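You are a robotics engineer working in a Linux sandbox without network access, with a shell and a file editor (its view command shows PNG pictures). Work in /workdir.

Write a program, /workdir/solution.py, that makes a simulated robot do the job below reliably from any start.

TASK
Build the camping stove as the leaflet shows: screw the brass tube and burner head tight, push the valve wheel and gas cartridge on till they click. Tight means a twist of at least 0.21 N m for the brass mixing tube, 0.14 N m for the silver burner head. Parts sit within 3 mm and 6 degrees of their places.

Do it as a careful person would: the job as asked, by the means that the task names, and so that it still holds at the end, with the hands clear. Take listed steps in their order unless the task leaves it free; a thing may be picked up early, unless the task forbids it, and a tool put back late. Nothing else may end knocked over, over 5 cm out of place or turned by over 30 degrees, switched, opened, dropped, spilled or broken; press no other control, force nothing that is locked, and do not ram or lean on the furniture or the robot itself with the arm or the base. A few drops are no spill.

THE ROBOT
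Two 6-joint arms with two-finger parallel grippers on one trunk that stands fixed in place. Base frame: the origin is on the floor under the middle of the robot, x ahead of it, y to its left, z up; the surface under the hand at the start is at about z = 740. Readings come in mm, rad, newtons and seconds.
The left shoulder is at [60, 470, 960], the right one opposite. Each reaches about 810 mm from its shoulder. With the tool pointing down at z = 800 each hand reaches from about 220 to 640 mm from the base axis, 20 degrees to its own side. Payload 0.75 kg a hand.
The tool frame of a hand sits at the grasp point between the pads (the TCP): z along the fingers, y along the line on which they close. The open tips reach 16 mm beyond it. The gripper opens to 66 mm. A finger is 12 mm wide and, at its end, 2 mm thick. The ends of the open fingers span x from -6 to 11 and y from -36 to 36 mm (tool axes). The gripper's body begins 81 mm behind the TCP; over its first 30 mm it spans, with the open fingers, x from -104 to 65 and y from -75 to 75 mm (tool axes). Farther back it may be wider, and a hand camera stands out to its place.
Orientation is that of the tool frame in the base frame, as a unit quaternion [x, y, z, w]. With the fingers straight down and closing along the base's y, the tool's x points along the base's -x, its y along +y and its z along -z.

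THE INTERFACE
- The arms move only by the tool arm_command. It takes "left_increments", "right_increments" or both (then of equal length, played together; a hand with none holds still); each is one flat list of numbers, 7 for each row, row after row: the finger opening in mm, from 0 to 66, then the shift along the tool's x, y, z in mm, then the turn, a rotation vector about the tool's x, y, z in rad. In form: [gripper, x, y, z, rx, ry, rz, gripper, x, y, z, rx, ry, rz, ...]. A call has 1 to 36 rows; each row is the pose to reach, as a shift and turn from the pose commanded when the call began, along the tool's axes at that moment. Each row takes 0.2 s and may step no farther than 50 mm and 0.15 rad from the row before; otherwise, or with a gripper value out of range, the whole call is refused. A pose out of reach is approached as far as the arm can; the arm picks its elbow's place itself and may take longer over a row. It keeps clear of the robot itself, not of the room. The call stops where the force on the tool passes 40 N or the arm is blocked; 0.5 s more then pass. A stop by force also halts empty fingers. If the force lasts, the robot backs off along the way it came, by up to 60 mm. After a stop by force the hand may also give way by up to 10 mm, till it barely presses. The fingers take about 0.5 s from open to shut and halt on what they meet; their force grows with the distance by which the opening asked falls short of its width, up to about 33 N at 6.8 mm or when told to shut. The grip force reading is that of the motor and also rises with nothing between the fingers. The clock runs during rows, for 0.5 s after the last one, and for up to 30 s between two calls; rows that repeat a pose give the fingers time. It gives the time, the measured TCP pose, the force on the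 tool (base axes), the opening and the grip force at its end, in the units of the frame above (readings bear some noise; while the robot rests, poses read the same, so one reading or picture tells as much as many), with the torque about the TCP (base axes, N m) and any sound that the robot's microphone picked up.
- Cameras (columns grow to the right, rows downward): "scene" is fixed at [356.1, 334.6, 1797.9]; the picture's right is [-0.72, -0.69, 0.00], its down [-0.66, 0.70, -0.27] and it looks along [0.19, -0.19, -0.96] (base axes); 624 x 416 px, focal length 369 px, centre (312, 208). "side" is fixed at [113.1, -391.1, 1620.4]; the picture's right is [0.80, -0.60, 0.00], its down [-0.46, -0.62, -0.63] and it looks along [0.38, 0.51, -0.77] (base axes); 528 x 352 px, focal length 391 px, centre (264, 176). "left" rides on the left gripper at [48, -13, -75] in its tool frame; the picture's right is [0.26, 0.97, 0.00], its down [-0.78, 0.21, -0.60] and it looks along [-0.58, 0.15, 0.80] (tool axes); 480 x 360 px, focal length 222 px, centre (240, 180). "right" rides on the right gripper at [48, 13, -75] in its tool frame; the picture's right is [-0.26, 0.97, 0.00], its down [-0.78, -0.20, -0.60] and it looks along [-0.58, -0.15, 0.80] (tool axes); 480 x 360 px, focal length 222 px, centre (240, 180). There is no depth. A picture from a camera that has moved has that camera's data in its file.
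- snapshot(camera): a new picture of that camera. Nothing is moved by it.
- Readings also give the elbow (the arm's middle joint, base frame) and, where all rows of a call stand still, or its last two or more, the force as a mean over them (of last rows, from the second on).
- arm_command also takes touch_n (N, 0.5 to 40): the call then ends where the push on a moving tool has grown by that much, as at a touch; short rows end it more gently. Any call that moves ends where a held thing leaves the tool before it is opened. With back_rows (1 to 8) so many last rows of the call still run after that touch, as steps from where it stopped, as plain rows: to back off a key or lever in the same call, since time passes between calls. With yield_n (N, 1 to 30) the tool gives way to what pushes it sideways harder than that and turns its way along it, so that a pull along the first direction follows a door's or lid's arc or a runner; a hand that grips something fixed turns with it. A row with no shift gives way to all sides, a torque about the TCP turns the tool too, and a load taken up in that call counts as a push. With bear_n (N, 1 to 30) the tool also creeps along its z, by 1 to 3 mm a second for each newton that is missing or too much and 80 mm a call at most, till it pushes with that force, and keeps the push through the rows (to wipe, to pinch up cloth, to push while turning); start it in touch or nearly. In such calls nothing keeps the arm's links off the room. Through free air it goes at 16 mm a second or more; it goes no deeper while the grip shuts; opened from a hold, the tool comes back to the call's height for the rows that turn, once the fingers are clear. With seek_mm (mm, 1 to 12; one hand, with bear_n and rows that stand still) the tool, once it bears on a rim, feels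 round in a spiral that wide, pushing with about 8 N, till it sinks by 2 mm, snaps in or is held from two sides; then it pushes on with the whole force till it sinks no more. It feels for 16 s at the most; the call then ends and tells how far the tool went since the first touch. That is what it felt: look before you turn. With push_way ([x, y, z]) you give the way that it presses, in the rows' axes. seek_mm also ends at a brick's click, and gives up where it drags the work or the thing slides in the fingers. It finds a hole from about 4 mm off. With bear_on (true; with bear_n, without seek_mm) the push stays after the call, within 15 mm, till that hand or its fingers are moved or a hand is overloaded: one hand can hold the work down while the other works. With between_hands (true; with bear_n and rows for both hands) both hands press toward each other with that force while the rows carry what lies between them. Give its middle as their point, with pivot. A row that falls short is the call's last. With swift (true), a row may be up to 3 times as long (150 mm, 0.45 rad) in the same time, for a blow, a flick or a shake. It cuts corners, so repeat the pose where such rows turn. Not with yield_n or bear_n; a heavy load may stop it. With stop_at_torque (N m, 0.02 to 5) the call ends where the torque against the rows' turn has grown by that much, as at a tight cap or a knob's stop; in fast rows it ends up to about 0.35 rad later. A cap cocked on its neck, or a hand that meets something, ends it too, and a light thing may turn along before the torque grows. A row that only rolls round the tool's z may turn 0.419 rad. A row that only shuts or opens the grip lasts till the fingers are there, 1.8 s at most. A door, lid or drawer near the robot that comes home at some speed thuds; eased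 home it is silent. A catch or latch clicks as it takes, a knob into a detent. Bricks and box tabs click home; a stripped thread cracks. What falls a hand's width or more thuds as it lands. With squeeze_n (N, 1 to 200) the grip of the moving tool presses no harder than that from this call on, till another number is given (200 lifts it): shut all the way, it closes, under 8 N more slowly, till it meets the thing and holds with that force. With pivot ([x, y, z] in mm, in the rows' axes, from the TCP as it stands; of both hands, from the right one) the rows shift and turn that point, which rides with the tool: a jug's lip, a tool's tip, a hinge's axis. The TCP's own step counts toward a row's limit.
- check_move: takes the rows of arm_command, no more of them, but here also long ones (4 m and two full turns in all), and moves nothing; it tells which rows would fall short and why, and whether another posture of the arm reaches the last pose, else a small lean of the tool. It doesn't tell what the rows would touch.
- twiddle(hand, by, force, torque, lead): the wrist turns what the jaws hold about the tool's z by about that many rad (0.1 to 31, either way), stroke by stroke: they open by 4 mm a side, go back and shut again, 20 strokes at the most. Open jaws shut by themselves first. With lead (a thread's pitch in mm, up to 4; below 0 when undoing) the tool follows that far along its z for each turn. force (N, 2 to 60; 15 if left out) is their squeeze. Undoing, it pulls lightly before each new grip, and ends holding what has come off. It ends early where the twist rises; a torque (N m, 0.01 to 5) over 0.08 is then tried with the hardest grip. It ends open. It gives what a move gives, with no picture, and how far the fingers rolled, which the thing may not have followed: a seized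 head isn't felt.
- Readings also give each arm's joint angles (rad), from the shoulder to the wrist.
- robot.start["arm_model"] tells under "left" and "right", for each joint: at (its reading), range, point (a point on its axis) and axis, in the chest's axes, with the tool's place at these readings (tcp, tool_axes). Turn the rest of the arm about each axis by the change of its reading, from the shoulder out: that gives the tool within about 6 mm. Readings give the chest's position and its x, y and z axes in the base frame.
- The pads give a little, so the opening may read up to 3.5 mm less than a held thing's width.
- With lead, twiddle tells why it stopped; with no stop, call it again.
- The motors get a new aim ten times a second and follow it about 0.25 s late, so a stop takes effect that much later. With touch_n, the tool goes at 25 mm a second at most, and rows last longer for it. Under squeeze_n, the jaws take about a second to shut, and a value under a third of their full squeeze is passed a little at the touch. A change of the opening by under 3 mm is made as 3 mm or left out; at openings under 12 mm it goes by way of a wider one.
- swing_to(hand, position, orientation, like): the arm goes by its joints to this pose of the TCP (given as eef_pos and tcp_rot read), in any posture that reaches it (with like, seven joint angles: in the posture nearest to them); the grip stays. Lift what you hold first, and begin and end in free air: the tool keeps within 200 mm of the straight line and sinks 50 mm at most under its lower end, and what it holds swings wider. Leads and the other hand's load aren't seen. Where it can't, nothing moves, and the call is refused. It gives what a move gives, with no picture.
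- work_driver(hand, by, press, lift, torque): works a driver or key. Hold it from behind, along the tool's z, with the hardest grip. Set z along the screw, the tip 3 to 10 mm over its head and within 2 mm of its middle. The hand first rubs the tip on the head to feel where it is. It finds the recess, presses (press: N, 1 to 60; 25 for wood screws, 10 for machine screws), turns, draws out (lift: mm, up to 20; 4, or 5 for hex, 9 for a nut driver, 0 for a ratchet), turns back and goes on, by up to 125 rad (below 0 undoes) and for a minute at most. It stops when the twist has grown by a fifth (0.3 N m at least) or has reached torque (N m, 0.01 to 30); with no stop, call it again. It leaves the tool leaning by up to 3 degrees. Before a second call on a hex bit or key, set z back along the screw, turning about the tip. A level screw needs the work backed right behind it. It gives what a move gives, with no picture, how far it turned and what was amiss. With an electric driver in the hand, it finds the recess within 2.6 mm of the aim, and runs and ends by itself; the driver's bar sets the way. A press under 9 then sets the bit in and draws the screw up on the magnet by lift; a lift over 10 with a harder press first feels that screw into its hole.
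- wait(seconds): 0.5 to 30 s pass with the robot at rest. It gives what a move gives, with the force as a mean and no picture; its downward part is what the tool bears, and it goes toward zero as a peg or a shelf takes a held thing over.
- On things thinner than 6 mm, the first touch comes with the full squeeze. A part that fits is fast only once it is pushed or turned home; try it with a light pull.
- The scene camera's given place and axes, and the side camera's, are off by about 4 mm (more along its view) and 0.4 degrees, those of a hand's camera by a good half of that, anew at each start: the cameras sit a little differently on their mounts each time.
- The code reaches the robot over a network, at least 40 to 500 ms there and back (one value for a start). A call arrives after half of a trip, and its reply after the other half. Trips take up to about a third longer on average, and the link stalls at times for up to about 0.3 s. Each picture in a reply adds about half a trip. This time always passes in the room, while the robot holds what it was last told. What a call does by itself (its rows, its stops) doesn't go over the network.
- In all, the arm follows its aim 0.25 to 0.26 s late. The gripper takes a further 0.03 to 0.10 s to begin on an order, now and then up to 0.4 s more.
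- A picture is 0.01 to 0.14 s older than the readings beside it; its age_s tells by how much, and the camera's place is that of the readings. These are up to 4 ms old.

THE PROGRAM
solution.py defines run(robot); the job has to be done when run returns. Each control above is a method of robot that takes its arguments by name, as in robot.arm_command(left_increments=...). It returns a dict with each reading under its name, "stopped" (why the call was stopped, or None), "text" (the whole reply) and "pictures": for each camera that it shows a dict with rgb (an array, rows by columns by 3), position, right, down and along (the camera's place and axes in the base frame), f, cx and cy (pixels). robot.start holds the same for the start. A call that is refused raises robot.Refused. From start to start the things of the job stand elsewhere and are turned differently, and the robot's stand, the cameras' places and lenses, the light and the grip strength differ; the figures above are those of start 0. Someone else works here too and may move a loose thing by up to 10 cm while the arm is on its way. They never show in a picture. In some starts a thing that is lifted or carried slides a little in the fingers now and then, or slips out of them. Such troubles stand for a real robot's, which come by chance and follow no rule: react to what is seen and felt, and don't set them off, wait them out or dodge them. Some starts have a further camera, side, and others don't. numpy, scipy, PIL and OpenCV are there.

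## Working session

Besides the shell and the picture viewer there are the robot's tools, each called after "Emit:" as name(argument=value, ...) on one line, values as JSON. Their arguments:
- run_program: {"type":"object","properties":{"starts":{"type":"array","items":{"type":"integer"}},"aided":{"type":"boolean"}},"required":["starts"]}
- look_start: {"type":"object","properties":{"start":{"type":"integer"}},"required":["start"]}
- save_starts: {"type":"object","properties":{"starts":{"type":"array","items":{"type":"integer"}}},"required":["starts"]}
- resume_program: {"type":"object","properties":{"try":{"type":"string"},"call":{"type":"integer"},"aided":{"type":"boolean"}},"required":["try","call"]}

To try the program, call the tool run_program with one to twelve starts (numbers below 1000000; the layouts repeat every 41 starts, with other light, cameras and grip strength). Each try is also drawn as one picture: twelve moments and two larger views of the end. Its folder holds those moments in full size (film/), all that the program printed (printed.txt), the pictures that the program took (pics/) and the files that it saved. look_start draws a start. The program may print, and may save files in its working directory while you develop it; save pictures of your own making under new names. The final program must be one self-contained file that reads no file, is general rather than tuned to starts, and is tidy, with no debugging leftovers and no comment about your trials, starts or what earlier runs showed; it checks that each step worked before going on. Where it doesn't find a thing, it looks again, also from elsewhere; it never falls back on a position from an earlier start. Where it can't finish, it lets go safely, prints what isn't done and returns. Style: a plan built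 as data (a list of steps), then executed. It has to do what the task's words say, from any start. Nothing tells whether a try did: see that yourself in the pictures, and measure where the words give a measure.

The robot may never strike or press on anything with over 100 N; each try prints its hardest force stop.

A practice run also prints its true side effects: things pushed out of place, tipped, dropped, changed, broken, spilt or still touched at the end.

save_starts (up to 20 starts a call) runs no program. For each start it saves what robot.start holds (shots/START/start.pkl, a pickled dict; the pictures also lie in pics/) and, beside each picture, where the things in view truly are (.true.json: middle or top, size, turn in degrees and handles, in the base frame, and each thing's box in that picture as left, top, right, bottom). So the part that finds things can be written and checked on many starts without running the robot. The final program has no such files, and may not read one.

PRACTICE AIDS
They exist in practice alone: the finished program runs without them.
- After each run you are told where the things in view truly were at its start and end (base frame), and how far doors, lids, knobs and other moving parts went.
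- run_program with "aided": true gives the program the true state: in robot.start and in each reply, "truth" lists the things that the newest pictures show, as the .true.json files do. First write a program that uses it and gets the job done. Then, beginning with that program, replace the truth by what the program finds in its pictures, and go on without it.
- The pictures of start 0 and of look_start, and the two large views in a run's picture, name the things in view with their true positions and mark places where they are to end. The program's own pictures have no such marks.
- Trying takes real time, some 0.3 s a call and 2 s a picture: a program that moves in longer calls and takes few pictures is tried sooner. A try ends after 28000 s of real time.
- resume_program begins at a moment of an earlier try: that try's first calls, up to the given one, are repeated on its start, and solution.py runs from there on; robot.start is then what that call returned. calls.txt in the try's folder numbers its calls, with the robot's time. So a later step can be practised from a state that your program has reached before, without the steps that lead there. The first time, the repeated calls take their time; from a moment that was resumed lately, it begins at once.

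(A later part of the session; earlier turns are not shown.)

Emit:
run_program(starts=[410,411,414,415,416,419,423,431,433,446,449,412])

```text
start 410: the program ran to its end; ended at 278 s after 92 calls; force stops 0; side effects: none; picture: runs/038_start410/film.png
truly, at the start (base frame, mm): black slotted dish middle [527.0, -259.0, 763.0], turned 161.0 degrees; steel pot arm middle [474.0, 439.0, 789.0], turned 0.0 degrees; steel pot arm middle [474.0, 389.0, 789.0], turned 0.0 degrees; steel pot arm middle [474.0, 339.0, 789.0], turned 0.0 degrees; gold wind petal middle [608.0, 474.0, 784.0], turned 0.0 degrees; gold wind petal middle [608.0, 434.0, 784.0], turned 0.0 degrees; gold wind petal middle [608.0, 394.0, 784.0], turned 0.0 degrees; gold wind petal middle [608.0, 354.0, 784.0], turned 0.0 degrees; gold wind petal middle [608.0, 314.0, 784.0], turned 0.0 degrees; gold wind petal middle [608.0, 274.0, 784.0], turned 0.0 degrees; brass mixing tube middle [519.0, -102.0, 772.0], turned -129.0 degrees; silver burner head middle [538.0, -22.0, 762.0], turned -137.0 degrees; black valve wheel middle [410.0, -138.0, 763.0], turned 140.0 degrees; blue gas cartridge middle [673.0, -83.0, 787.0], turned -180.0 degrees; orange stove body middle [558.0, 116.0, 786.0], turned -90.0 degrees; stove board middle [558.0, 90.0, 753.0], turned -90.0 degrees
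truly, at the end (base frame, mm): black slotted dish middle [519.0, -267.0, 763.0], turned 166.0 degrees; steel pot arm middle [403.0, 425.0, 789.0], turned 5.0 degrees; steel pot arm middle [407.0, 375.0, 789.0], turned 5.0 degrees; steel pot arm middle [412.0, 325.0, 789.0], turned 5.0 degrees; gold wind petal middle [534.0, 469.0, 784.0], turned 5.0 degrees; gold wind petal middle [538.0, 429.0, 784.0], turned 5.0 degrees; gold wind petal middle [541.0, 389.0, 784.0], turned 5.0 degrees; gold wind petal middle [545.0, 349.0, 784.0], turned 5.0 degrees; gold wind petal middle [548.0, 309.0, 784.0], turned 5.0 degrees; gold wind petal middle [552.0, 270.0, 784.0], turned 5.0 degrees; brass mixing tube middle [497.0, -111.0, 772.0], turned -124.0 degrees; silver burner head middle [508.0, -30.0, 762.0], turned -132.0 degrees; black valve wheel middle [391.0, -157.0, 763.0], turned 145.0 degrees; blue gas cartridge middle [647.0, -80.0, 787.0], turned -175.0 degrees; orange stove body middle [515.0, 110.0, 786.0], turned -85.0 degrees; stove board middle [517.0, 83.0, 753.0], turned -85.0 degrees
CRASH AttributeError("Can't get local object 'main.<locals>.<lambda>'")

start 411: the program ran to its end; ended at 277 s after 116 calls; force stops 1, the hardest at 40 N; side effects: none; picture: runs/038_start411/film.png
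truly, at the start (base frame, mm): black slotted dish middle [454.0, -247.0, 763.0], turned 103.0 degrees; steel pot arm middle [474.0, 489.0, 789.0], turned 0.0 degrees; steel pot arm middle [474.0, 439.0, 789.0], turned 0.0 degrees; steel pot arm middle [474.0, 389.0, 789.0], turned 0.0 degrees; gold wind petal middle [608.0, 524.0, 784.0], turned 0.0 degrees; gold wind petal middle [608.0, 484.0, 784.0], turned 0.0 degrees; gold wind petal middle [608.0, 444.0, 784.0], turned 0.0 degrees; gold wind petal middle [608.0, 404.0, 784.0], turned 0.0 degrees; gold wind petal middle [608.0, 364.0, 784.0], turned 0.0 degrees; gold wind petal middle [608.0, 324.0, 784.0], turned 0.0 degrees; brass mixing tube middle [400.0, -40.0, 772.0], turned -145.0 degrees; silver burner head middle [516.0, -91.0, 762.0], turned 102.0 degrees; black valve wheel middle [576.0, -31.0, 763.0], turned 126.0 degrees; blue gas cartridge middle [673.0, -33.0, 787.0], turned -180.0 degrees; orange stove body middle [558.0, 166.0, 786.0], turned -90.0 degrees; stove board middle [558.0, 140.0, 753.0], turned -90.0 degrees
truly, at the end (base frame, mm): black slotted dish middle [447.0, -258.0, 763.0], turned 108.0 degrees; steel pot arm middle [399.0, 478.0, 789.0], turned 5.0 degrees; steel pot arm middle [403.0, 428.0, 789.0], turned 5.0 degrees; steel pot arm middle [408.0, 378.0, 789.0], turned 5.0 degrees; gold wind petal middle [530.0, 522.0, 784.0], turned 5.0 degrees; gold wind petal middle [533.0, 482.0, 784.0], turned 5.0 degrees; gold wind petal middle [537.0, 442.0, 784.0], turned 5.0 degrees; gold wind petal middle [541.0, 403.0, 784.0], turned 5.0 degrees; gold wind petal middle [544.0, 363.0, 784.0], turned 5.0 degrees; gold wind petal middle [548.0, 323.0, 784.0], turned 5.0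 degrees; brass mixing tube middle [374.0, -57.0, 772.0], turned -140.0 degrees; silver burner head middle [494.0, -97.0, 762.0], turned 108.0 degrees; black valve wheel middle [549.0, -32.0, 763.0], turned 131.0 degrees; blue gas cartridge middle [645.0, -26.0, 787.0], turned -173.0 degrees; orange stove body middle [513.0, 163.0, 786.0], turned -85.0 degrees; stove board middle [514.0, 137.0, 753.0], turned -85.0 degrees
Trying again: the left hand was stopped: stopped in row 4 (left hand): the force on the tool passed its limit at 40 N (the readings are from after the stop); the commanded pose is now the measured one.
CRASH AttributeError("Can't get local object 'main.<locals>.<lambda>'")

start 414: the program ran to its end; ended at 251 s after 93 calls; force stops 0; side effects: none; picture: runs/038_start414/film.png
truly, at the start (base frame, mm): black slotted dish middle [539.0, -312.0, 763.0], turned 70.0 degrees; steel pot arm middle [473.0, 439.0, 789.0], turned 0.0 degrees; steel pot arm middle [473.0, 389.0, 789.0], turned 0.0 degrees; steel pot arm middle [473.0, 339.0, 789.0], turned 0.0 degrees; gold wind petal middle [608.0, 474.0, 784.0], turned 0.0 degrees; gold wind petal middle [608.0, 434.0, 784.0], turned 0.0 degrees; gold wind petal middle [608.0, 394.0, 784.0], turned 0.0 degrees; gold wind petal middle [608.0, 354.0, 784.0], turned 0.0 degrees; gold wind petal middle [608.0, 314.0, 784.0], turned 0.0 degrees; gold wind petal middle [608.0, 274.0, 784.0], turned 0.0 degrees; brass mixing tube middle [708.0, 136.0, 772.0], turned 81.0 degrees; silver burner head middle [491.0, -47.0, 762.0], turned 96.0 degrees; black valve wheel middle [406.0, 7.0, 763.0], turned -39.0 degrees; blue gas cartridge middle [673.0, -83.0, 787.0], turned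 -180.0 degrees; orange stove body middle [558.0, 117.0, 786.0], turned -90.0 degrees; stove board middle [558.0, 90.0, 753.0], turned -90.0 degrees
truly, at the end (base frame, mm): black slotted dish middle [536.0, -319.0, 763.0], turned 75.0 degrees; steel pot arm middle [403.0, 421.0, 789.0], turned 5.0 degrees; steel pot arm middle [408.0, 371.0, 789.0], turned 5.0 degrees; steel pot arm middle [412.0, 321.0, 789.0], turned 5.0 degrees; gold wind petal middle [534.0, 468.0, 784.0], turned 5.0 degrees; gold wind petal middle [538.0, 428.0, 784.0], turned 5.0 degrees; gold wind petal middle [541.0, 388.0, 784.0], turned 5.0 degrees; gold wind petal middle [545.0, 348.0, 784.0], turned 5.0 degrees; gold wind petal middle [548.0, 308.0, 784.0], turned 5.0 degrees; gold wind petal middle [552.0, 269.0, 784.0], turned 5.0 degrees; brass mixing tube middle [666.0, 141.0, 772.0], turned 85.0 degrees; silver burner head middle [464.0, -60.0, 762.0], turned 101.0 degrees; black valve wheel middle [376.0, -12.0, 763.0], turned -34.0 degrees; blue gas cartridge middle [648.0, -81.0, 788.0], turned -175.0 degrees; orange stove body middle [515.0, 109.0, 786.0], turned -85.0 degrees; stove board middle [518.0, 82.0, 753.0], turned -85.0 degrees
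CRASH AttributeError("Can't get local object 'main.<locals>.<lambda>'")

start 415: the program ran to its end; ended at 324 s after 95 calls; force stops 0; side effects: none; picture: runs/038_start415/film.png
truly, at the start (base frame, mm): black slotted dish middle [553.0, -306.0, 762.0], turned -139.0 degrees; steel pot arm middle [474.0, 489.0, 789.0], turned 0.0 degrees; steel pot arm middle [474.0, 439.0, 789.0], turned 0.0 degrees; steel pot arm middle [474.0, 389.0, 789.0], turned 0.0 degrees; gold wind petal middle [608.0, 524.0, 784.0], turned 0.0 degrees; gold wind petal middle [608.0, 484.0, 784.0], turned 0.0 degrees; gold wind petal middle [608.0, 444.0, 784.0], turned 0.0 degrees; gold wind petal middle [608.0, 404.0, 784.0], turned 0.0 degrees; gold wind petal middle [608.0, 364.0, 784.0], turned 0.0 degrees; gold wind petal middle [608.0, 324.0, 784.0], turned 0.0 degrees; brass mixing tube middle [438.0, 83.0, 772.0], turned -144.0 degrees; silver burner head middle [496.0, 34.0, 762.0], turned -88.0 degrees; black valve wheel middle [585.0, -26.0, 763.0], turned -179.0 degrees; blue gas cartridge middle [673.0, -33.0, 787.0], turned -180.0 degrees; stove board middle [558.0, 140.0, 753.0], turned -90.0 degrees; orange stove body middle [558.0, 167.0, 786.0], turned -90.0 degrees
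truly, at the end (base frame, mm): black slotted dish middle [553.0, -316.0, 761.0], turned -134.0 degrees; steel pot arm middle [404.0, 473.0, 789.0], turned 5.0 degrees; steel pot arm middle [408.0, 423.0, 789.0], turned 5.0 degrees; steel pot arm middle [413.0, 373.0, 789.0], turned 5.0 degrees; gold wind petal middle [535.0, 516.0, 784.0], turned 5.0 degrees; gold wind petal middle [539.0, 476.0, 784.0], turned 5.0 degrees; gold wind petal middle [542.0, 437.0, 784.0], turned 5.0 degrees; gold wind petal middle [545.0, 397.0, 784.0], turned 5.0 degrees; gold wind petal middle [549.0, 357.0, 784.0], turned 5.0 degrees; gold wind petal middle [552.0, 317.0, 784.0], turned 5.0 degrees; brass mixing tube middle [406.0, 66.0, 772.0], turned -139.0 degrees; silver burner head middle [467.0, 21.0, 762.0], turned -83.0 degrees; black valve wheel middle [560.0, -32.0, 763.0], turned -174.0 degrees; blue gas cartridge middle [648.0, -32.0, 787.0], turned -175.0 degrees; orange stove body middle [516.0, 158.0, 786.0], turned -85.0 degrees; stove board middle [518.0, 131.0, 753.0], turned -85.0 degrees
CRASH AttributeError("Can't get local object 'main.<locals>.<lambda>'")

start 416: the program ran to its end; ended at 304 s after 95 calls; force stops 0; side effects: none; picture: runs/038_start416/film.png
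truly, at the start (base frame, mm): black slotted dish middle [521.0, -229.0, 763.0], turned -61.0 degrees; steel pot arm middle [474.0, 489.0, 789.0], turned 0.0 degrees; steel pot arm middle [474.0, 439.0, 789.0], turned 0.0 degrees; steel pot arm middle [474.0, 389.0, 789.0], turned 0.0 degrees; gold wind petal middle [608.0, 524.0, 784.0], turned 0.0 degrees; gold wind petal middle [608.0, 484.0, 784.0], turned 0.0 degrees; gold wind petal middle [608.0, 444.0, 784.0], turned 0.0 degrees; gold wind petal middle [608.0, 404.0, 784.0], turned 0.0 degrees; gold wind petal middle [608.0, 364.0, 784.0], turned 0.0 degrees; gold wind petal middle [608.0, 324.0, 784.0], turned 0.0 degrees; brass mixing tube middle [552.0, -88.0, 772.0], turned -60.0 degrees; silver burner head middle [659.0, 168.0, 762.0], turned -32.0 degrees; black valve wheel middle [442.0, 184.0, 763.0], turned 179.0 degrees; blue gas cartridge middle [673.0, -33.0, 787.0], turned -180.0 degrees; orange stove body middle [558.0, 166.0, 786.0], turned -90.0 degrees; stove board middle [558.0, 140.0, 753.0], turned -90.0 degrees
truly, at the end (base frame, mm): black slotted dish middle [515.0, -238.0, 763.0], turned -56.0 degrees; steel pot arm middle [404.0, 474.0, 789.0], turned 5.0 degrees; steel pot arm middle [408.0, 424.0, 789.0], turned 5.0 degrees; steel pot arm middle [413.0, 375.0, 789.0], turned 5.0 degrees; gold wind petal middle [535.0, 518.0, 784.0], turned 5.0 degrees; gold wind petal middle [539.0, 478.0, 784.0], turned 5.0 degrees; gold wind petal middle [542.0, 438.0, 784.0], turned 5.0 degrees; gold wind petal middle [546.0, 398.0, 784.0], turned 5.0 degrees; gold wind petal middle [549.0, 358.0, 784.0], turned 5.0 degrees; gold wind petal middle [552.0, 319.0, 784.0], turned 5.0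 degrees; brass mixing tube middle [533.0, -95.0, 772.0], turned -55.0 degrees; silver burner head middle [620.0, 169.0, 762.0], turned -27.0 degrees; black valve wheel middle [405.0, 170.0, 763.0], turned -176.0 degrees; blue gas cartridge middle [648.0, -31.0, 788.0], turned -175.0 degrees; orange stove body middle [516.0, 159.0, 786.0], turned -85.0 degrees; stove board middle [518.0, 132.0, 753.0], turned -85.0 degrees
CRASH AttributeError("Can't get local object 'main.<locals>.<lambda>'")

start 419: the program ran to its end; ended at 266 s after 96 calls; force stops 0; side effects: none; picture: runs/038_start419/film.png
truly, at the start (base frame, mm): black slotted dish middle [520.0, -360.0, 763.0], turned 167.0 degrees; steel pot arm middle [474.0, 389.0, 789.0], turned 0.0 degrees; steel pot arm middle [474.0, 339.0, 789.0], turned 0.0 degrees; steel pot arm middle [474.0, 289.0, 789.0], turned 0.0 degrees; gold wind petal middle [608.0, 424.0, 784.0], turned 0.0 degrees; gold wind petal middle [608.0, 384.0, 784.0], turned 0.0 degrees; gold wind petal middle [608.0, 344.0, 784.0], turned 0.0 degrees; gold wind petal middle [608.0, 304.0, 784.0], turned 0.0 degrees; gold wind petal middle [608.0, 264.0, 784.0], turned 0.0 degrees; gold wind petal middle [608.0, 224.0, 784.0], turned 0.0 degrees; brass mixing tube middle [584.0, -153.0, 772.0], turned -55.0 degrees; silver burner head middle [411.0, -197.0, 762.0], turned -136.0 degrees; black valve wheel middle [448.0, 24.0, 763.0], turned 88.0 degrees; blue gas cartridge middle [673.0, -133.0, 787.0], turned -180.0 degrees; stove board middle [558.0, 40.0, 753.0], turned -90.0 degrees; orange stove body middle [558.0, 66.0, 786.0], turned -90.0 degrees
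truly, at the end (base frame, mm): black slotted dish middle [516.0, -366.0, 763.0], turned 172.0 degrees; steel pot arm middle [403.0, 377.0, 789.0], turned 5.0 degrees; steel pot arm middle [408.0, 327.0, 789.0], turned 5.0 degrees; steel pot arm middle [412.0, 277.0, 789.0], turned 5.0 degrees; gold wind petal middle [535.0, 421.0, 784.0], turned 5.0 degrees; gold wind petal middle [538.0, 381.0, 784.0], turned 5.0 degrees; gold wind petal middle [542.0, 341.0, 784.0], turned 5.0 degrees; gold wind petal middle [545.0, 301.0, 784.0], turned 5.0 degrees; gold wind petal middle [548.0, 261.0, 784.0], turned 5.0 degrees; gold wind petal middle [552.0, 221.0, 784.0], turned 5.0 degrees; brass mixing tube middle [560.0, -155.0, 772.0], turned -50.0 degrees; silver burner head middle [393.0, -213.0, 762.0], turned -130.0 degrees; black valve wheel middle [413.0, 12.0, 763.0], turned 93.0 degrees; blue gas cartridge middle [647.0, -128.0, 788.0], turned -175.0 degrees; orange stove body middle [515.0, 62.0, 786.0], turned -85.0 degrees; stove board middle [517.0, 35.0, 753.0], turned -85.0 degrees
CRASH AttributeError("Can't get local object 'main.<locals>.<lambda>'")

start 423: the program ran to its end; ended at 301 s after 95 calls; force stops 0; side effects: none; picture: runs/038_start423/film.png
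truly, at the start (base frame, mm): black slotted dish middle [545.0, -223.0, 763.0], turned 14.0 degrees; steel pot arm middle [473.0, 489.0, 789.0], turned 0.0 degrees; steel pot arm middle [473.0, 439.0, 789.0], turned 0.0 degrees; steel pot arm middle [473.0, 389.0, 789.0], turned 0.0 degrees; gold wind petal middle [608.0, 524.0, 784.0], turned 0.0 degrees; gold wind petal middle [608.0, 484.0, 784.0], turned 0.0 degrees; gold wind petal middle [608.0, 444.0, 784.0], turned 0.0 degrees; gold wind petal middle [608.0, 404.0, 784.0], turned 0.0 degrees; gold wind petal middle [608.0, 364.0, 784.0], turned 0.0 degrees; gold wind petal middle [608.0, 324.0, 784.0], turned 0.0 degrees; brass mixing tube middle [499.0, 8.0, 772.0], turned -108.0 degrees; silver burner head middle [591.0, 41.0, 762.0], turned 178.0 degrees; black valve wheel middle [545.0, -77.0, 763.0], turned -97.0 degrees; blue gas cartridge middle [673.0, -33.0, 787.0], turned -180.0 degrees; orange stove body middle [558.0, 167.0, 786.0], turned -90.0 degrees; stove board middle [558.0, 140.0, 753.0], turned -90.0 degrees
truly, at the end (base frame, mm): black slotted dish middle [538.0, -229.0, 763.0], turned 19.0 degrees; steel pot arm middle [402.0, 475.0, 789.0], turned 5.0 degrees; steel pot arm middle [407.0, 425.0, 789.0], turned 5.0 degrees; steel pot arm middle [411.0, 375.0, 789.0], turned 5.0 degrees; gold wind petal middle [533.0, 519.0, 784.0], turned 5.0 degrees; gold wind petal middle [537.0, 479.0, 784.0], turned 5.0 degrees; gold wind petal middle [540.0, 439.0, 784.0], turned 5.0 degrees; gold wind petal middle [544.0, 399.0, 784.0], turned 5.0 degrees; gold wind petal middle [547.0, 359.0, 784.0], turned 5.0 degrees; gold wind petal middle [551.0, 319.0, 784.0], turned 5.0 degrees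; brass mixing tube middle [471.0, -3.0, 772.0], turned -103.0 degrees; silver burner head middle [559.0, 38.0, 762.0], turned -177.0 degrees; black valve wheel middle [525.0, -84.0, 763.0], turned -92.0 degrees; blue gas cartridge middle [647.0, -30.0, 788.0], turned -160.0 degrees; orange stove body middle [515.0, 160.0, 786.0], turned -85.0 degrees; stove board middle [517.0, 133.0, 753.0], turned -85.0 degrees
CRASH AttributeError("Can't get local object 'main.<locals>.<lambda>'")

start 431: the program ran to its end; ended at 285 s after 93 calls; force stops 0; side effects: none; picture: runs/038_start431/film.png
truly, at the start (base frame, mm): black slotted dish middle [588.0, -298.0, 763.0], turned -71.0 degrees; steel pot arm middle [473.0, 439.0, 789.0], turned 0.0 degrees; steel pot arm middle [473.0, 389.0, 789.0], turned 0.0 degrees; steel pot arm middle [473.0, 339.0, 789.0], turned 0.0 degrees; gold wind petal middle [608.0, 474.0, 784.0], turned 0.0 degrees; gold wind petal middle [608.0, 434.0, 784.0], turned 0.0 degrees; gold wind petal middle [608.0, 394.0, 784.0], turned 0.0 degrees; gold wind petal middle [608.0, 354.0, 784.0], turned 0.0 degrees; gold wind petal middle [608.0, 314.0, 784.0], turned 0.0 degrees; gold wind petal middle [608.0, 274.0, 784.0], turned 0.0 degrees; brass mixing tube middle [668.0, 104.0, 772.0], turned -172.0 degrees; silver burner head middle [554.0, -170.0, 762.0], turned 116.0 degrees; black valve wheel middle [524.0, -40.0, 763.0], turned -80.0 degrees; blue gas cartridge middle [673.0, -83.0, 787.0], turned -180.0 degrees; orange stove body middle [558.0, 117.0, 786.0], turned -90.0 degrees; stove board middle [558.0, 90.0, 753.0], turned -90.0 degrees
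truly, at the end (base frame, mm): black slotted dish middle [583.0, -299.0, 763.0], turned -66.0 degrees; steel pot arm middle [404.0, 426.0, 789.0], turned 5.0 degrees; steel pot arm middle [408.0, 376.0, 789.0], turned 5.0 degrees; steel pot arm middle [412.0, 327.0, 789.0], turned 5.0 degrees; gold wind petal middle [535.0, 470.0, 784.0], turned 5.0 degrees; gold wind petal middle [538.0, 430.0, 784.0], turned 5.0 degrees; gold wind petal middle [542.0, 390.0, 784.0], turned 5.0 degrees; gold wind petal middle [545.0, 350.0, 784.0], turned 5.0 degrees; gold wind petal middle [549.0, 310.0, 784.0], turned 5.0 degrees; gold wind petal middle [552.0, 271.0, 784.0], turned 5.0 degrees; brass mixing tube middle [629.0, 108.0, 772.0], turned -168.0 degrees; silver burner head middle [537.0, -175.0, 762.0], turned 122.0 degrees; black valve wheel middle [444.0, 9.0, 763.0], turned -76.0 degrees; blue gas cartridge middle [648.0, -79.0, 788.0], turned -175.0 degrees; orange stove body middle [516.0, 111.0, 786.0], turned -85.0 degrees; stove board middle [518.0, 84.0, 753.0], turned -85.0 degrees
CRASH AttributeError("Can't get local object 'main.<locals>.<lambda>'")

start 433: the program ran to its end; ended at 262 s after 89 calls; force stops 0; side effects: none; picture: runs/038_start433/film.png
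truly, at the start (base frame, mm): black slotted dish middle [605.0, -282.0, 763.0], turned -47.0 degrees; steel pot arm middle [474.0, 489.0, 789.0], turned 0.0 degrees; steel pot arm middle [474.0, 439.0, 789.0], turned 0.0 degrees; steel pot arm middle [474.0, 389.0, 789.0], turned 0.0 degrees; gold wind petal middle [608.0, 524.0, 784.0], turned 0.0 degrees; gold wind petal middle [608.0, 484.0, 784.0], turned 0.0 degrees; gold wind petal middle [608.0, 444.0, 784.0], turned 0.0 degrees; gold wind petal middle [608.0, 404.0, 784.0], turned 0.0 degrees; gold wind petal middle [608.0, 364.0, 784.0], turned 0.0 degrees; gold wind petal middle [608.0, 324.0, 784.0], turned 0.0 degrees; brass mixing tube middle [398.0, 70.0, 772.0], turned 178.0 degrees; silver burner head middle [491.0, -72.0, 762.0], turned 100.0 degrees; black valve wheel middle [506.0, -19.0, 763.0], turned -101.0 degrees; blue gas cartridge middle [673.0, -33.0, 787.0], turned -180.0 degrees; stove board middle [558.0, 140.0, 753.0], turned -90.0 degrees; orange stove body middle [558.0, 166.0, 786.0], turned -90.0 degrees
truly, at the end (base frame, mm): black slotted dish middle [603.0, -284.0, 763.0], turned -42.0 degrees; steel pot arm middle [404.0, 474.0, 789.0], turned 5.0 degrees; steel pot arm middle [408.0, 424.0, 789.0], turned 5.0 degrees; steel pot arm middle [412.0, 374.0, 789.0], turned 5.0 degrees; gold wind petal middle [535.0, 518.0, 784.0], turned 5.0 degrees; gold wind petal middle [538.0, 478.0, 784.0], turned 5.0 degrees; gold wind petal middle [542.0, 438.0, 784.0], turned 5.0 degrees; gold wind petal middle [545.0, 398.0, 784.0], turned 5.0 degrees; gold wind petal middle [549.0, 358.0, 784.0], turned 5.0 degrees; gold wind petal middle [552.0, 318.0, 784.0], turned 5.0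 degrees; brass mixing tube middle [366.0, 50.0, 772.0], turned -177.0 degrees; silver burner head middle [471.0, -84.0, 762.0], turned 105.0 degrees; black valve wheel middle [481.0, -30.0, 763.0], turned -96.0 degrees; blue gas cartridge middle [648.0, -31.0, 788.0], turned -175.0 degrees; orange stove body middle [516.0, 159.0, 786.0], turned -85.0 degrees; stove board middle [518.0, 132.0, 753.0], turned -85.0 degrees
CRASH AttributeError("Can't get local object 'main.<locals>.<lambda>'")

start 446: the program ran to its end; ended at 275 s after 90 calls; force stops 0; side effects: none; picture: runs/038_start446/film.png
truly, at the start (base frame, mm): black slotted dish middle [479.0, -278.0, 763.0], turned -70.0 degrees; steel pot arm middle [474.0, 489.0, 789.0], turned 0.0 degrees; steel pot arm middle [474.0, 439.0, 789.0], turned 0.0 degrees; steel pot arm middle [474.0, 389.0, 789.0], turned 0.0 degrees; gold wind petal middle [608.0, 524.0, 784.0], turned 0.0 degrees; gold wind petal middle [608.0, 484.0, 784.0], turned 0.0 degrees; gold wind petal middle [608.0, 444.0, 784.0], turned 0.0 degrees; gold wind petal middle [608.0, 404.0, 784.0], turned 0.0 degrees; gold wind petal middle [608.0, 364.0, 784.0], turned 0.0 degrees; gold wind petal middle [608.0, 324.0, 784.0], turned 0.0 degrees; brass mixing tube middle [604.0, -61.0, 772.0], turned 58.0 degrees; silver burner head middle [595.0, 16.0, 762.0], turned 38.0 degrees; black valve wheel middle [455.0, -58.0, 763.0], turned 113.0 degrees; blue gas cartridge middle [673.0, -33.0, 787.0], turned -180.0 degrees; stove board middle [558.0, 140.0, 753.0], turned -90.0 degrees; orange stove body middle [558.0, 166.0, 786.0], turned -90.0 degrees
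truly, at the end (base frame, mm): black slotted dish middle [478.0, -292.0, 763.0], turned -65.0 degrees; steel pot arm middle [403.0, 473.0, 789.0], turned 5.0 degrees; steel pot arm middle [407.0, 423.0, 789.0], turned 5.0 degrees; steel pot arm middle [412.0, 373.0, 789.0], turned 5.0 degrees; gold wind petal middle [534.0, 516.0, 784.0], turned 5.0 degrees; gold wind petal middle [538.0, 477.0, 784.0], turned 5.0 degrees; gold wind petal middle [541.0, 437.0, 784.0], turned 5.0 degrees; gold wind petal middle [545.0, 397.0, 784.0], turned 5.0 degrees; gold wind petal middle [548.0, 357.0, 784.0], turned 5.0 degrees; gold wind petal middle [552.0, 317.0, 784.0], turned 5.0 degrees; brass mixing tube middle [582.0, -65.0, 772.0], turned 63.0 degrees; silver burner head middle [566.0, 11.0, 762.0], turned 43.0 degrees; black valve wheel middle [434.0, -74.0, 763.0], turned 118.0 degrees; blue gas cartridge middle [648.0, -32.0, 787.0], turned -175.0 degrees; orange stove body middle [516.0, 158.0, 786.0], turned -85.0 degrees; stove board middle [518.0, 131.0, 753.0], turned -85.0 degrees
CRASH AttributeError("Can't get local object 'main.<locals>.<lambda>'")

start 449: the program ran to its end; ended at 287 s after 99 calls; force stops 0; side effects: none; picture: runs/038_start449/film.png
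truly, at the start (base frame, mm): black slotted dish middle [498.0, -377.0, 763.0], turned 116.0 degrees; steel pot arm middle [473.0, 339.0, 789.0], turned 0.0 degrees; steel pot arm middle [473.0, 289.0, 789.0], turned 0.0 degrees; steel pot arm middle [473.0, 239.0, 789.0], turned 0.0 degrees; gold wind petal middle [608.0, 374.0, 784.0], turned 0.0 degrees; gold wind petal middle [608.0, 334.0, 784.0], turned 0.0 degrees; gold wind petal middle [608.0, 294.0, 784.0], turned 0.0 degrees; gold wind petal middle [608.0, 254.0, 784.0], turned 0.0 degrees; gold wind petal middle [608.0, 214.0, 784.0], turned 0.0 degrees; gold wind petal middle [608.0, 174.0, 784.0], turned 0.0 degrees; brass mixing tube middle [427.0, -253.0, 772.0], turned 127.0 degrees; silver burner head middle [456.0, -35.0, 762.0], turned -53.0 degrees; black valve wheel middle [601.0, -240.0, 763.0], turned -155.0 degrees; blue gas cartridge middle [673.0, -183.0, 787.0], turned -180.0 degrees; orange stove body middle [558.0, 17.0, 786.0], turned -90.0 degrees; stove board middle [558.0, -10.0, 753.0], turned -90.0 degrees
truly, at the end (base frame, mm): black slotted dish middle [491.0, -385.0, 763.0], turned 122.0 degrees; steel pot arm middle [402.0, 326.0, 789.0], turned 5.0 degrees; steel pot arm middle [407.0, 277.0, 789.0], turned 5.0 degrees; steel pot arm middle [411.0, 227.0, 789.0], turned 5.0 degrees; gold wind petal middle [533.0, 370.0, 784.0], turned 5.0 degrees; gold wind petal middle [537.0, 331.0, 784.0], turned 5.0 degrees; gold wind petal middle [540.0, 291.0, 784.0], turned 5.0 degrees; gold wind petal middle [544.0, 251.0, 784.0], turned 5.0 degrees; gold wind petal middle [547.0, 211.0, 784.0], turned 5.0 degrees; gold wind petal middle [551.0, 171.0, 784.0], turned 5.0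 degrees; brass mixing tube middle [409.0, -268.0, 772.0], turned 132.0 degrees; silver burner head middle [420.0, -47.0, 762.0], turned -48.0 degrees; black valve wheel middle [581.0, -240.0, 763.0], turned -150.0 degrees; blue gas cartridge middle [647.0, -178.0, 788.0], turned -175.0 degrees; orange stove body middle [515.0, 12.0, 786.0], turned -85.0 degrees; stove board middle [517.0, -15.0, 753.0], turned -85.0 degrees
CRASH AttributeError("Can't get local object 'main.<locals>.<lambda>'")

start 412: the program ran to its end; ended at 223 s after 88 calls; force stops 0; side effects: none; picture: runs/038_start412/film.png
truly, at the start (base frame, mm): black slotted dish middle [387.0, -260.0, 763.0], turned 160.0 degrees; steel pot arm middle [424.0, 439.0, 789.0], turned 0.0 degrees; steel pot arm middle [424.0, 389.0, 789.0], turned 0.0 degrees; steel pot arm middle [424.0, 339.0, 789.0], turned 0.0 degrees; gold wind petal middle [558.0, 474.0, 784.0], turned 0.0 degrees; gold wind petal middle [558.0, 434.0, 784.0], turned 0.0 degrees; gold wind petal middle [558.0, 394.0, 784.0], turned 0.0 degrees; gold wind petal middle [558.0, 354.0, 784.0], turned 0.0 degrees; gold wind petal middle [558.0, 314.0, 784.0], turned 0.0 degrees; gold wind petal middle [558.0, 274.0, 784.0], turned 0.0 degrees; brass mixing tube middle [361.0, 25.0, 772.0], turned -103.0 degrees; silver burner head middle [471.0, -80.0, 762.0], turned -102.0 degrees; black valve wheel middle [557.0, -133.0, 763.0], turned 66.0 degrees; blue gas cartridge middle [623.0, -83.0, 787.0], turned -180.0 degrees; stove board middle [508.0, 90.0, 753.0], turned -90.0 degrees; orange stove body middle [508.0, 116.0, 786.0], turned -90.0 degrees
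truly, at the end (base frame, mm): black slotted dish middle [379.0, -275.0, 763.0], turned 166.0 degrees; steel pot arm middle [354.0, 425.0, 789.0], turned 5.0 degrees; steel pot arm middle [358.0, 375.0, 789.0], turned 5.0 degrees; steel pot arm middle [362.0, 326.0, 789.0], turned 5.0 degrees; gold wind petal middle [485.0, 469.0, 784.0], turned 5.0 degrees; gold wind petal middle [488.0, 429.0, 784.0], turned 5.0 degrees; gold wind petal middle [492.0, 389.0, 784.0], turned 5.0 degrees; gold wind petal middle [495.0, 349.0, 784.0], turned 5.0 degrees; gold wind petal middle [499.0, 309.0, 784.0], turned 5.0 degrees; gold wind petal middle [502.0, 270.0, 784.0], turned 5.0 degrees; brass mixing tube middle [329.0, 7.0, 772.0], turned -98.0 degrees; silver burner head middle [446.0, -89.0, 762.0], turned -97.0 degrees; black valve wheel middle [536.0, -134.0, 763.0], turned 71.0 degrees; blue gas cartridge middle [598.0, -80.0, 788.0], turned -175.0 degrees; orange stove body middle [466.0, 110.0, 786.0], turned -85.0 degrees; green hiking shorts middle [579.0, -593.0, 773.0], its own corners (two of the hem, then the upper outer ends) [[531.0, -583.0, 741.0], [537.0, -700.0, 741.0], [646.0, -714.0, 745.0], [672.0, -565.0, 743.0]], the middle of its top edge [600.0, -669.0, 741.0], 19% lying open
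CRASH AttributeError("Can't get local object 'main.<locals>.<lambda>'")
```

```bash
cd /workdir && ls && cat mk.sh && wc -l src/*.py && cat src/e18.py && cat src/e14.py
```

```text
ba.py
ba_body.py
ba_dish.py
ba_finger.py
ba_plate.py
dev.py
dv.py
ed.py
ins.py
mk.sh
mk2.sh
mock.py
mont.py
old
ortho.py
p.py
pics
rev.py
runs
shots
solution.py
src
start0
summ.py
t.py
t10.py
t11.py
t12.py
t13.py
t14.py
t15.py
t16.py
t17.py
t18.py
t19.py
t2.py
t20.py
t21.py
t22.py
t23.py
t24.py
t25.py
t26.py
t27.py
t28.py
t29.py
t3.py
t30.py
t31.py
t32.py
t33.py
t34.py
t35.py
t36.py
t37.py
t38.py
t39.py
t4.py
t5.py
t6.py
t7.py
t8.py
t9.py
v
vf.py
#!/bin/bash
cd /workdir; cat src/a_geom.py src/b_vis.py src/c_kin.py src/d_things.py src/e_arm.py src/f_bench.py $(ls src/[g-k]_*.py 2>/dev/null) src/x_dev.py src/$1.py > solution.py; python -c "exec(open('solution.py').read())"
   225 src/a_geom.py
   172 src/b_vis.py
    78 src/c_kin.py
   124 src/d_things.py
     1 src/e0.py
     1 src/e14.py
    45 src/e15.py
    17 src/e16.py
    17 src/e17.py
    26 src/e18.py
   301 src/e_arm.py
    41 src/explib.py
   256 src/f_bench.py
   258 src/g_grasp.py
   187 src/h_find.py
   518 src/i_skill.py
   209 src/j_plan.py
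    60 src/x_dev.py
    49 src/x_exp.py
  2585 total
def main(robot):
    W=Builder(robot); B=W.bench; W.make_room=lambda:None
    loc=W.finder.locate; W.finder.locate=lambda t:None
    W.prepare(); W.finder.locate=loc
    th=W.things['petal 1']; step=PLAN[7]; seat=W.seat(step); NOTE('STEP','showtest')
    way=min([w for w in W.planner.takes(th).values() if w.arm is B.left],key=lambda w:w.cost); T0=th.T@way.turn
    W.pick(th,way); W.show(th); W.show(th); B.park(B.left)
    step=PLAN[-1]; W.attempt(lambda:W.carry_out(step),step)
    W.show(th)
_leave=Fitter.leave
def leave(s,thing,seat):
    arm=thing.holder; R=s.robot
    def state(t): NOTE('EXP',t,gap(seat.T,thing.T)*[1,1,1,57,57,57],arm.reading('wrist_force'),'trail',np.linalg.norm(gap(arm.chain.tool(arm.q),arm.chain.tool(arm.aim))[:3]))
    try:
        for F in (10,16,20,22,24,26):
            s.push(thing,seat,F); state(F)
            if np.linalg.norm(gap(arm.chain.tool(arm.q),arm.chain.tool(arm.aim))[:3])>70 or gap(seat.T,thing.T)[2]<-7: break
        if gap(seat.T,thing.T)[2]>-7:
          for n in (24,):
            T=arm.chain.tool(arm.aim); way=T[:3,:3].T@unit(T[:3,3]-arm.chain.tool(arm.q)[:3,3])
            arm.send([arm.aim]*8,bear_n=n,push_way=way.tolist()); state('bear%d'%n)
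            arm.note(R.wait(seconds=1)); state('after')
    except Trouble as t: NOTE('EXP',t); state('stopped')
    arm.relax(); state('relaxed'); PEEK(s,arm,'end')
    thing.lay(seat.bearer,FIRM,seat.T); s.withdraw(arm,66)
Fitter.leave=leave
main=final_run
```

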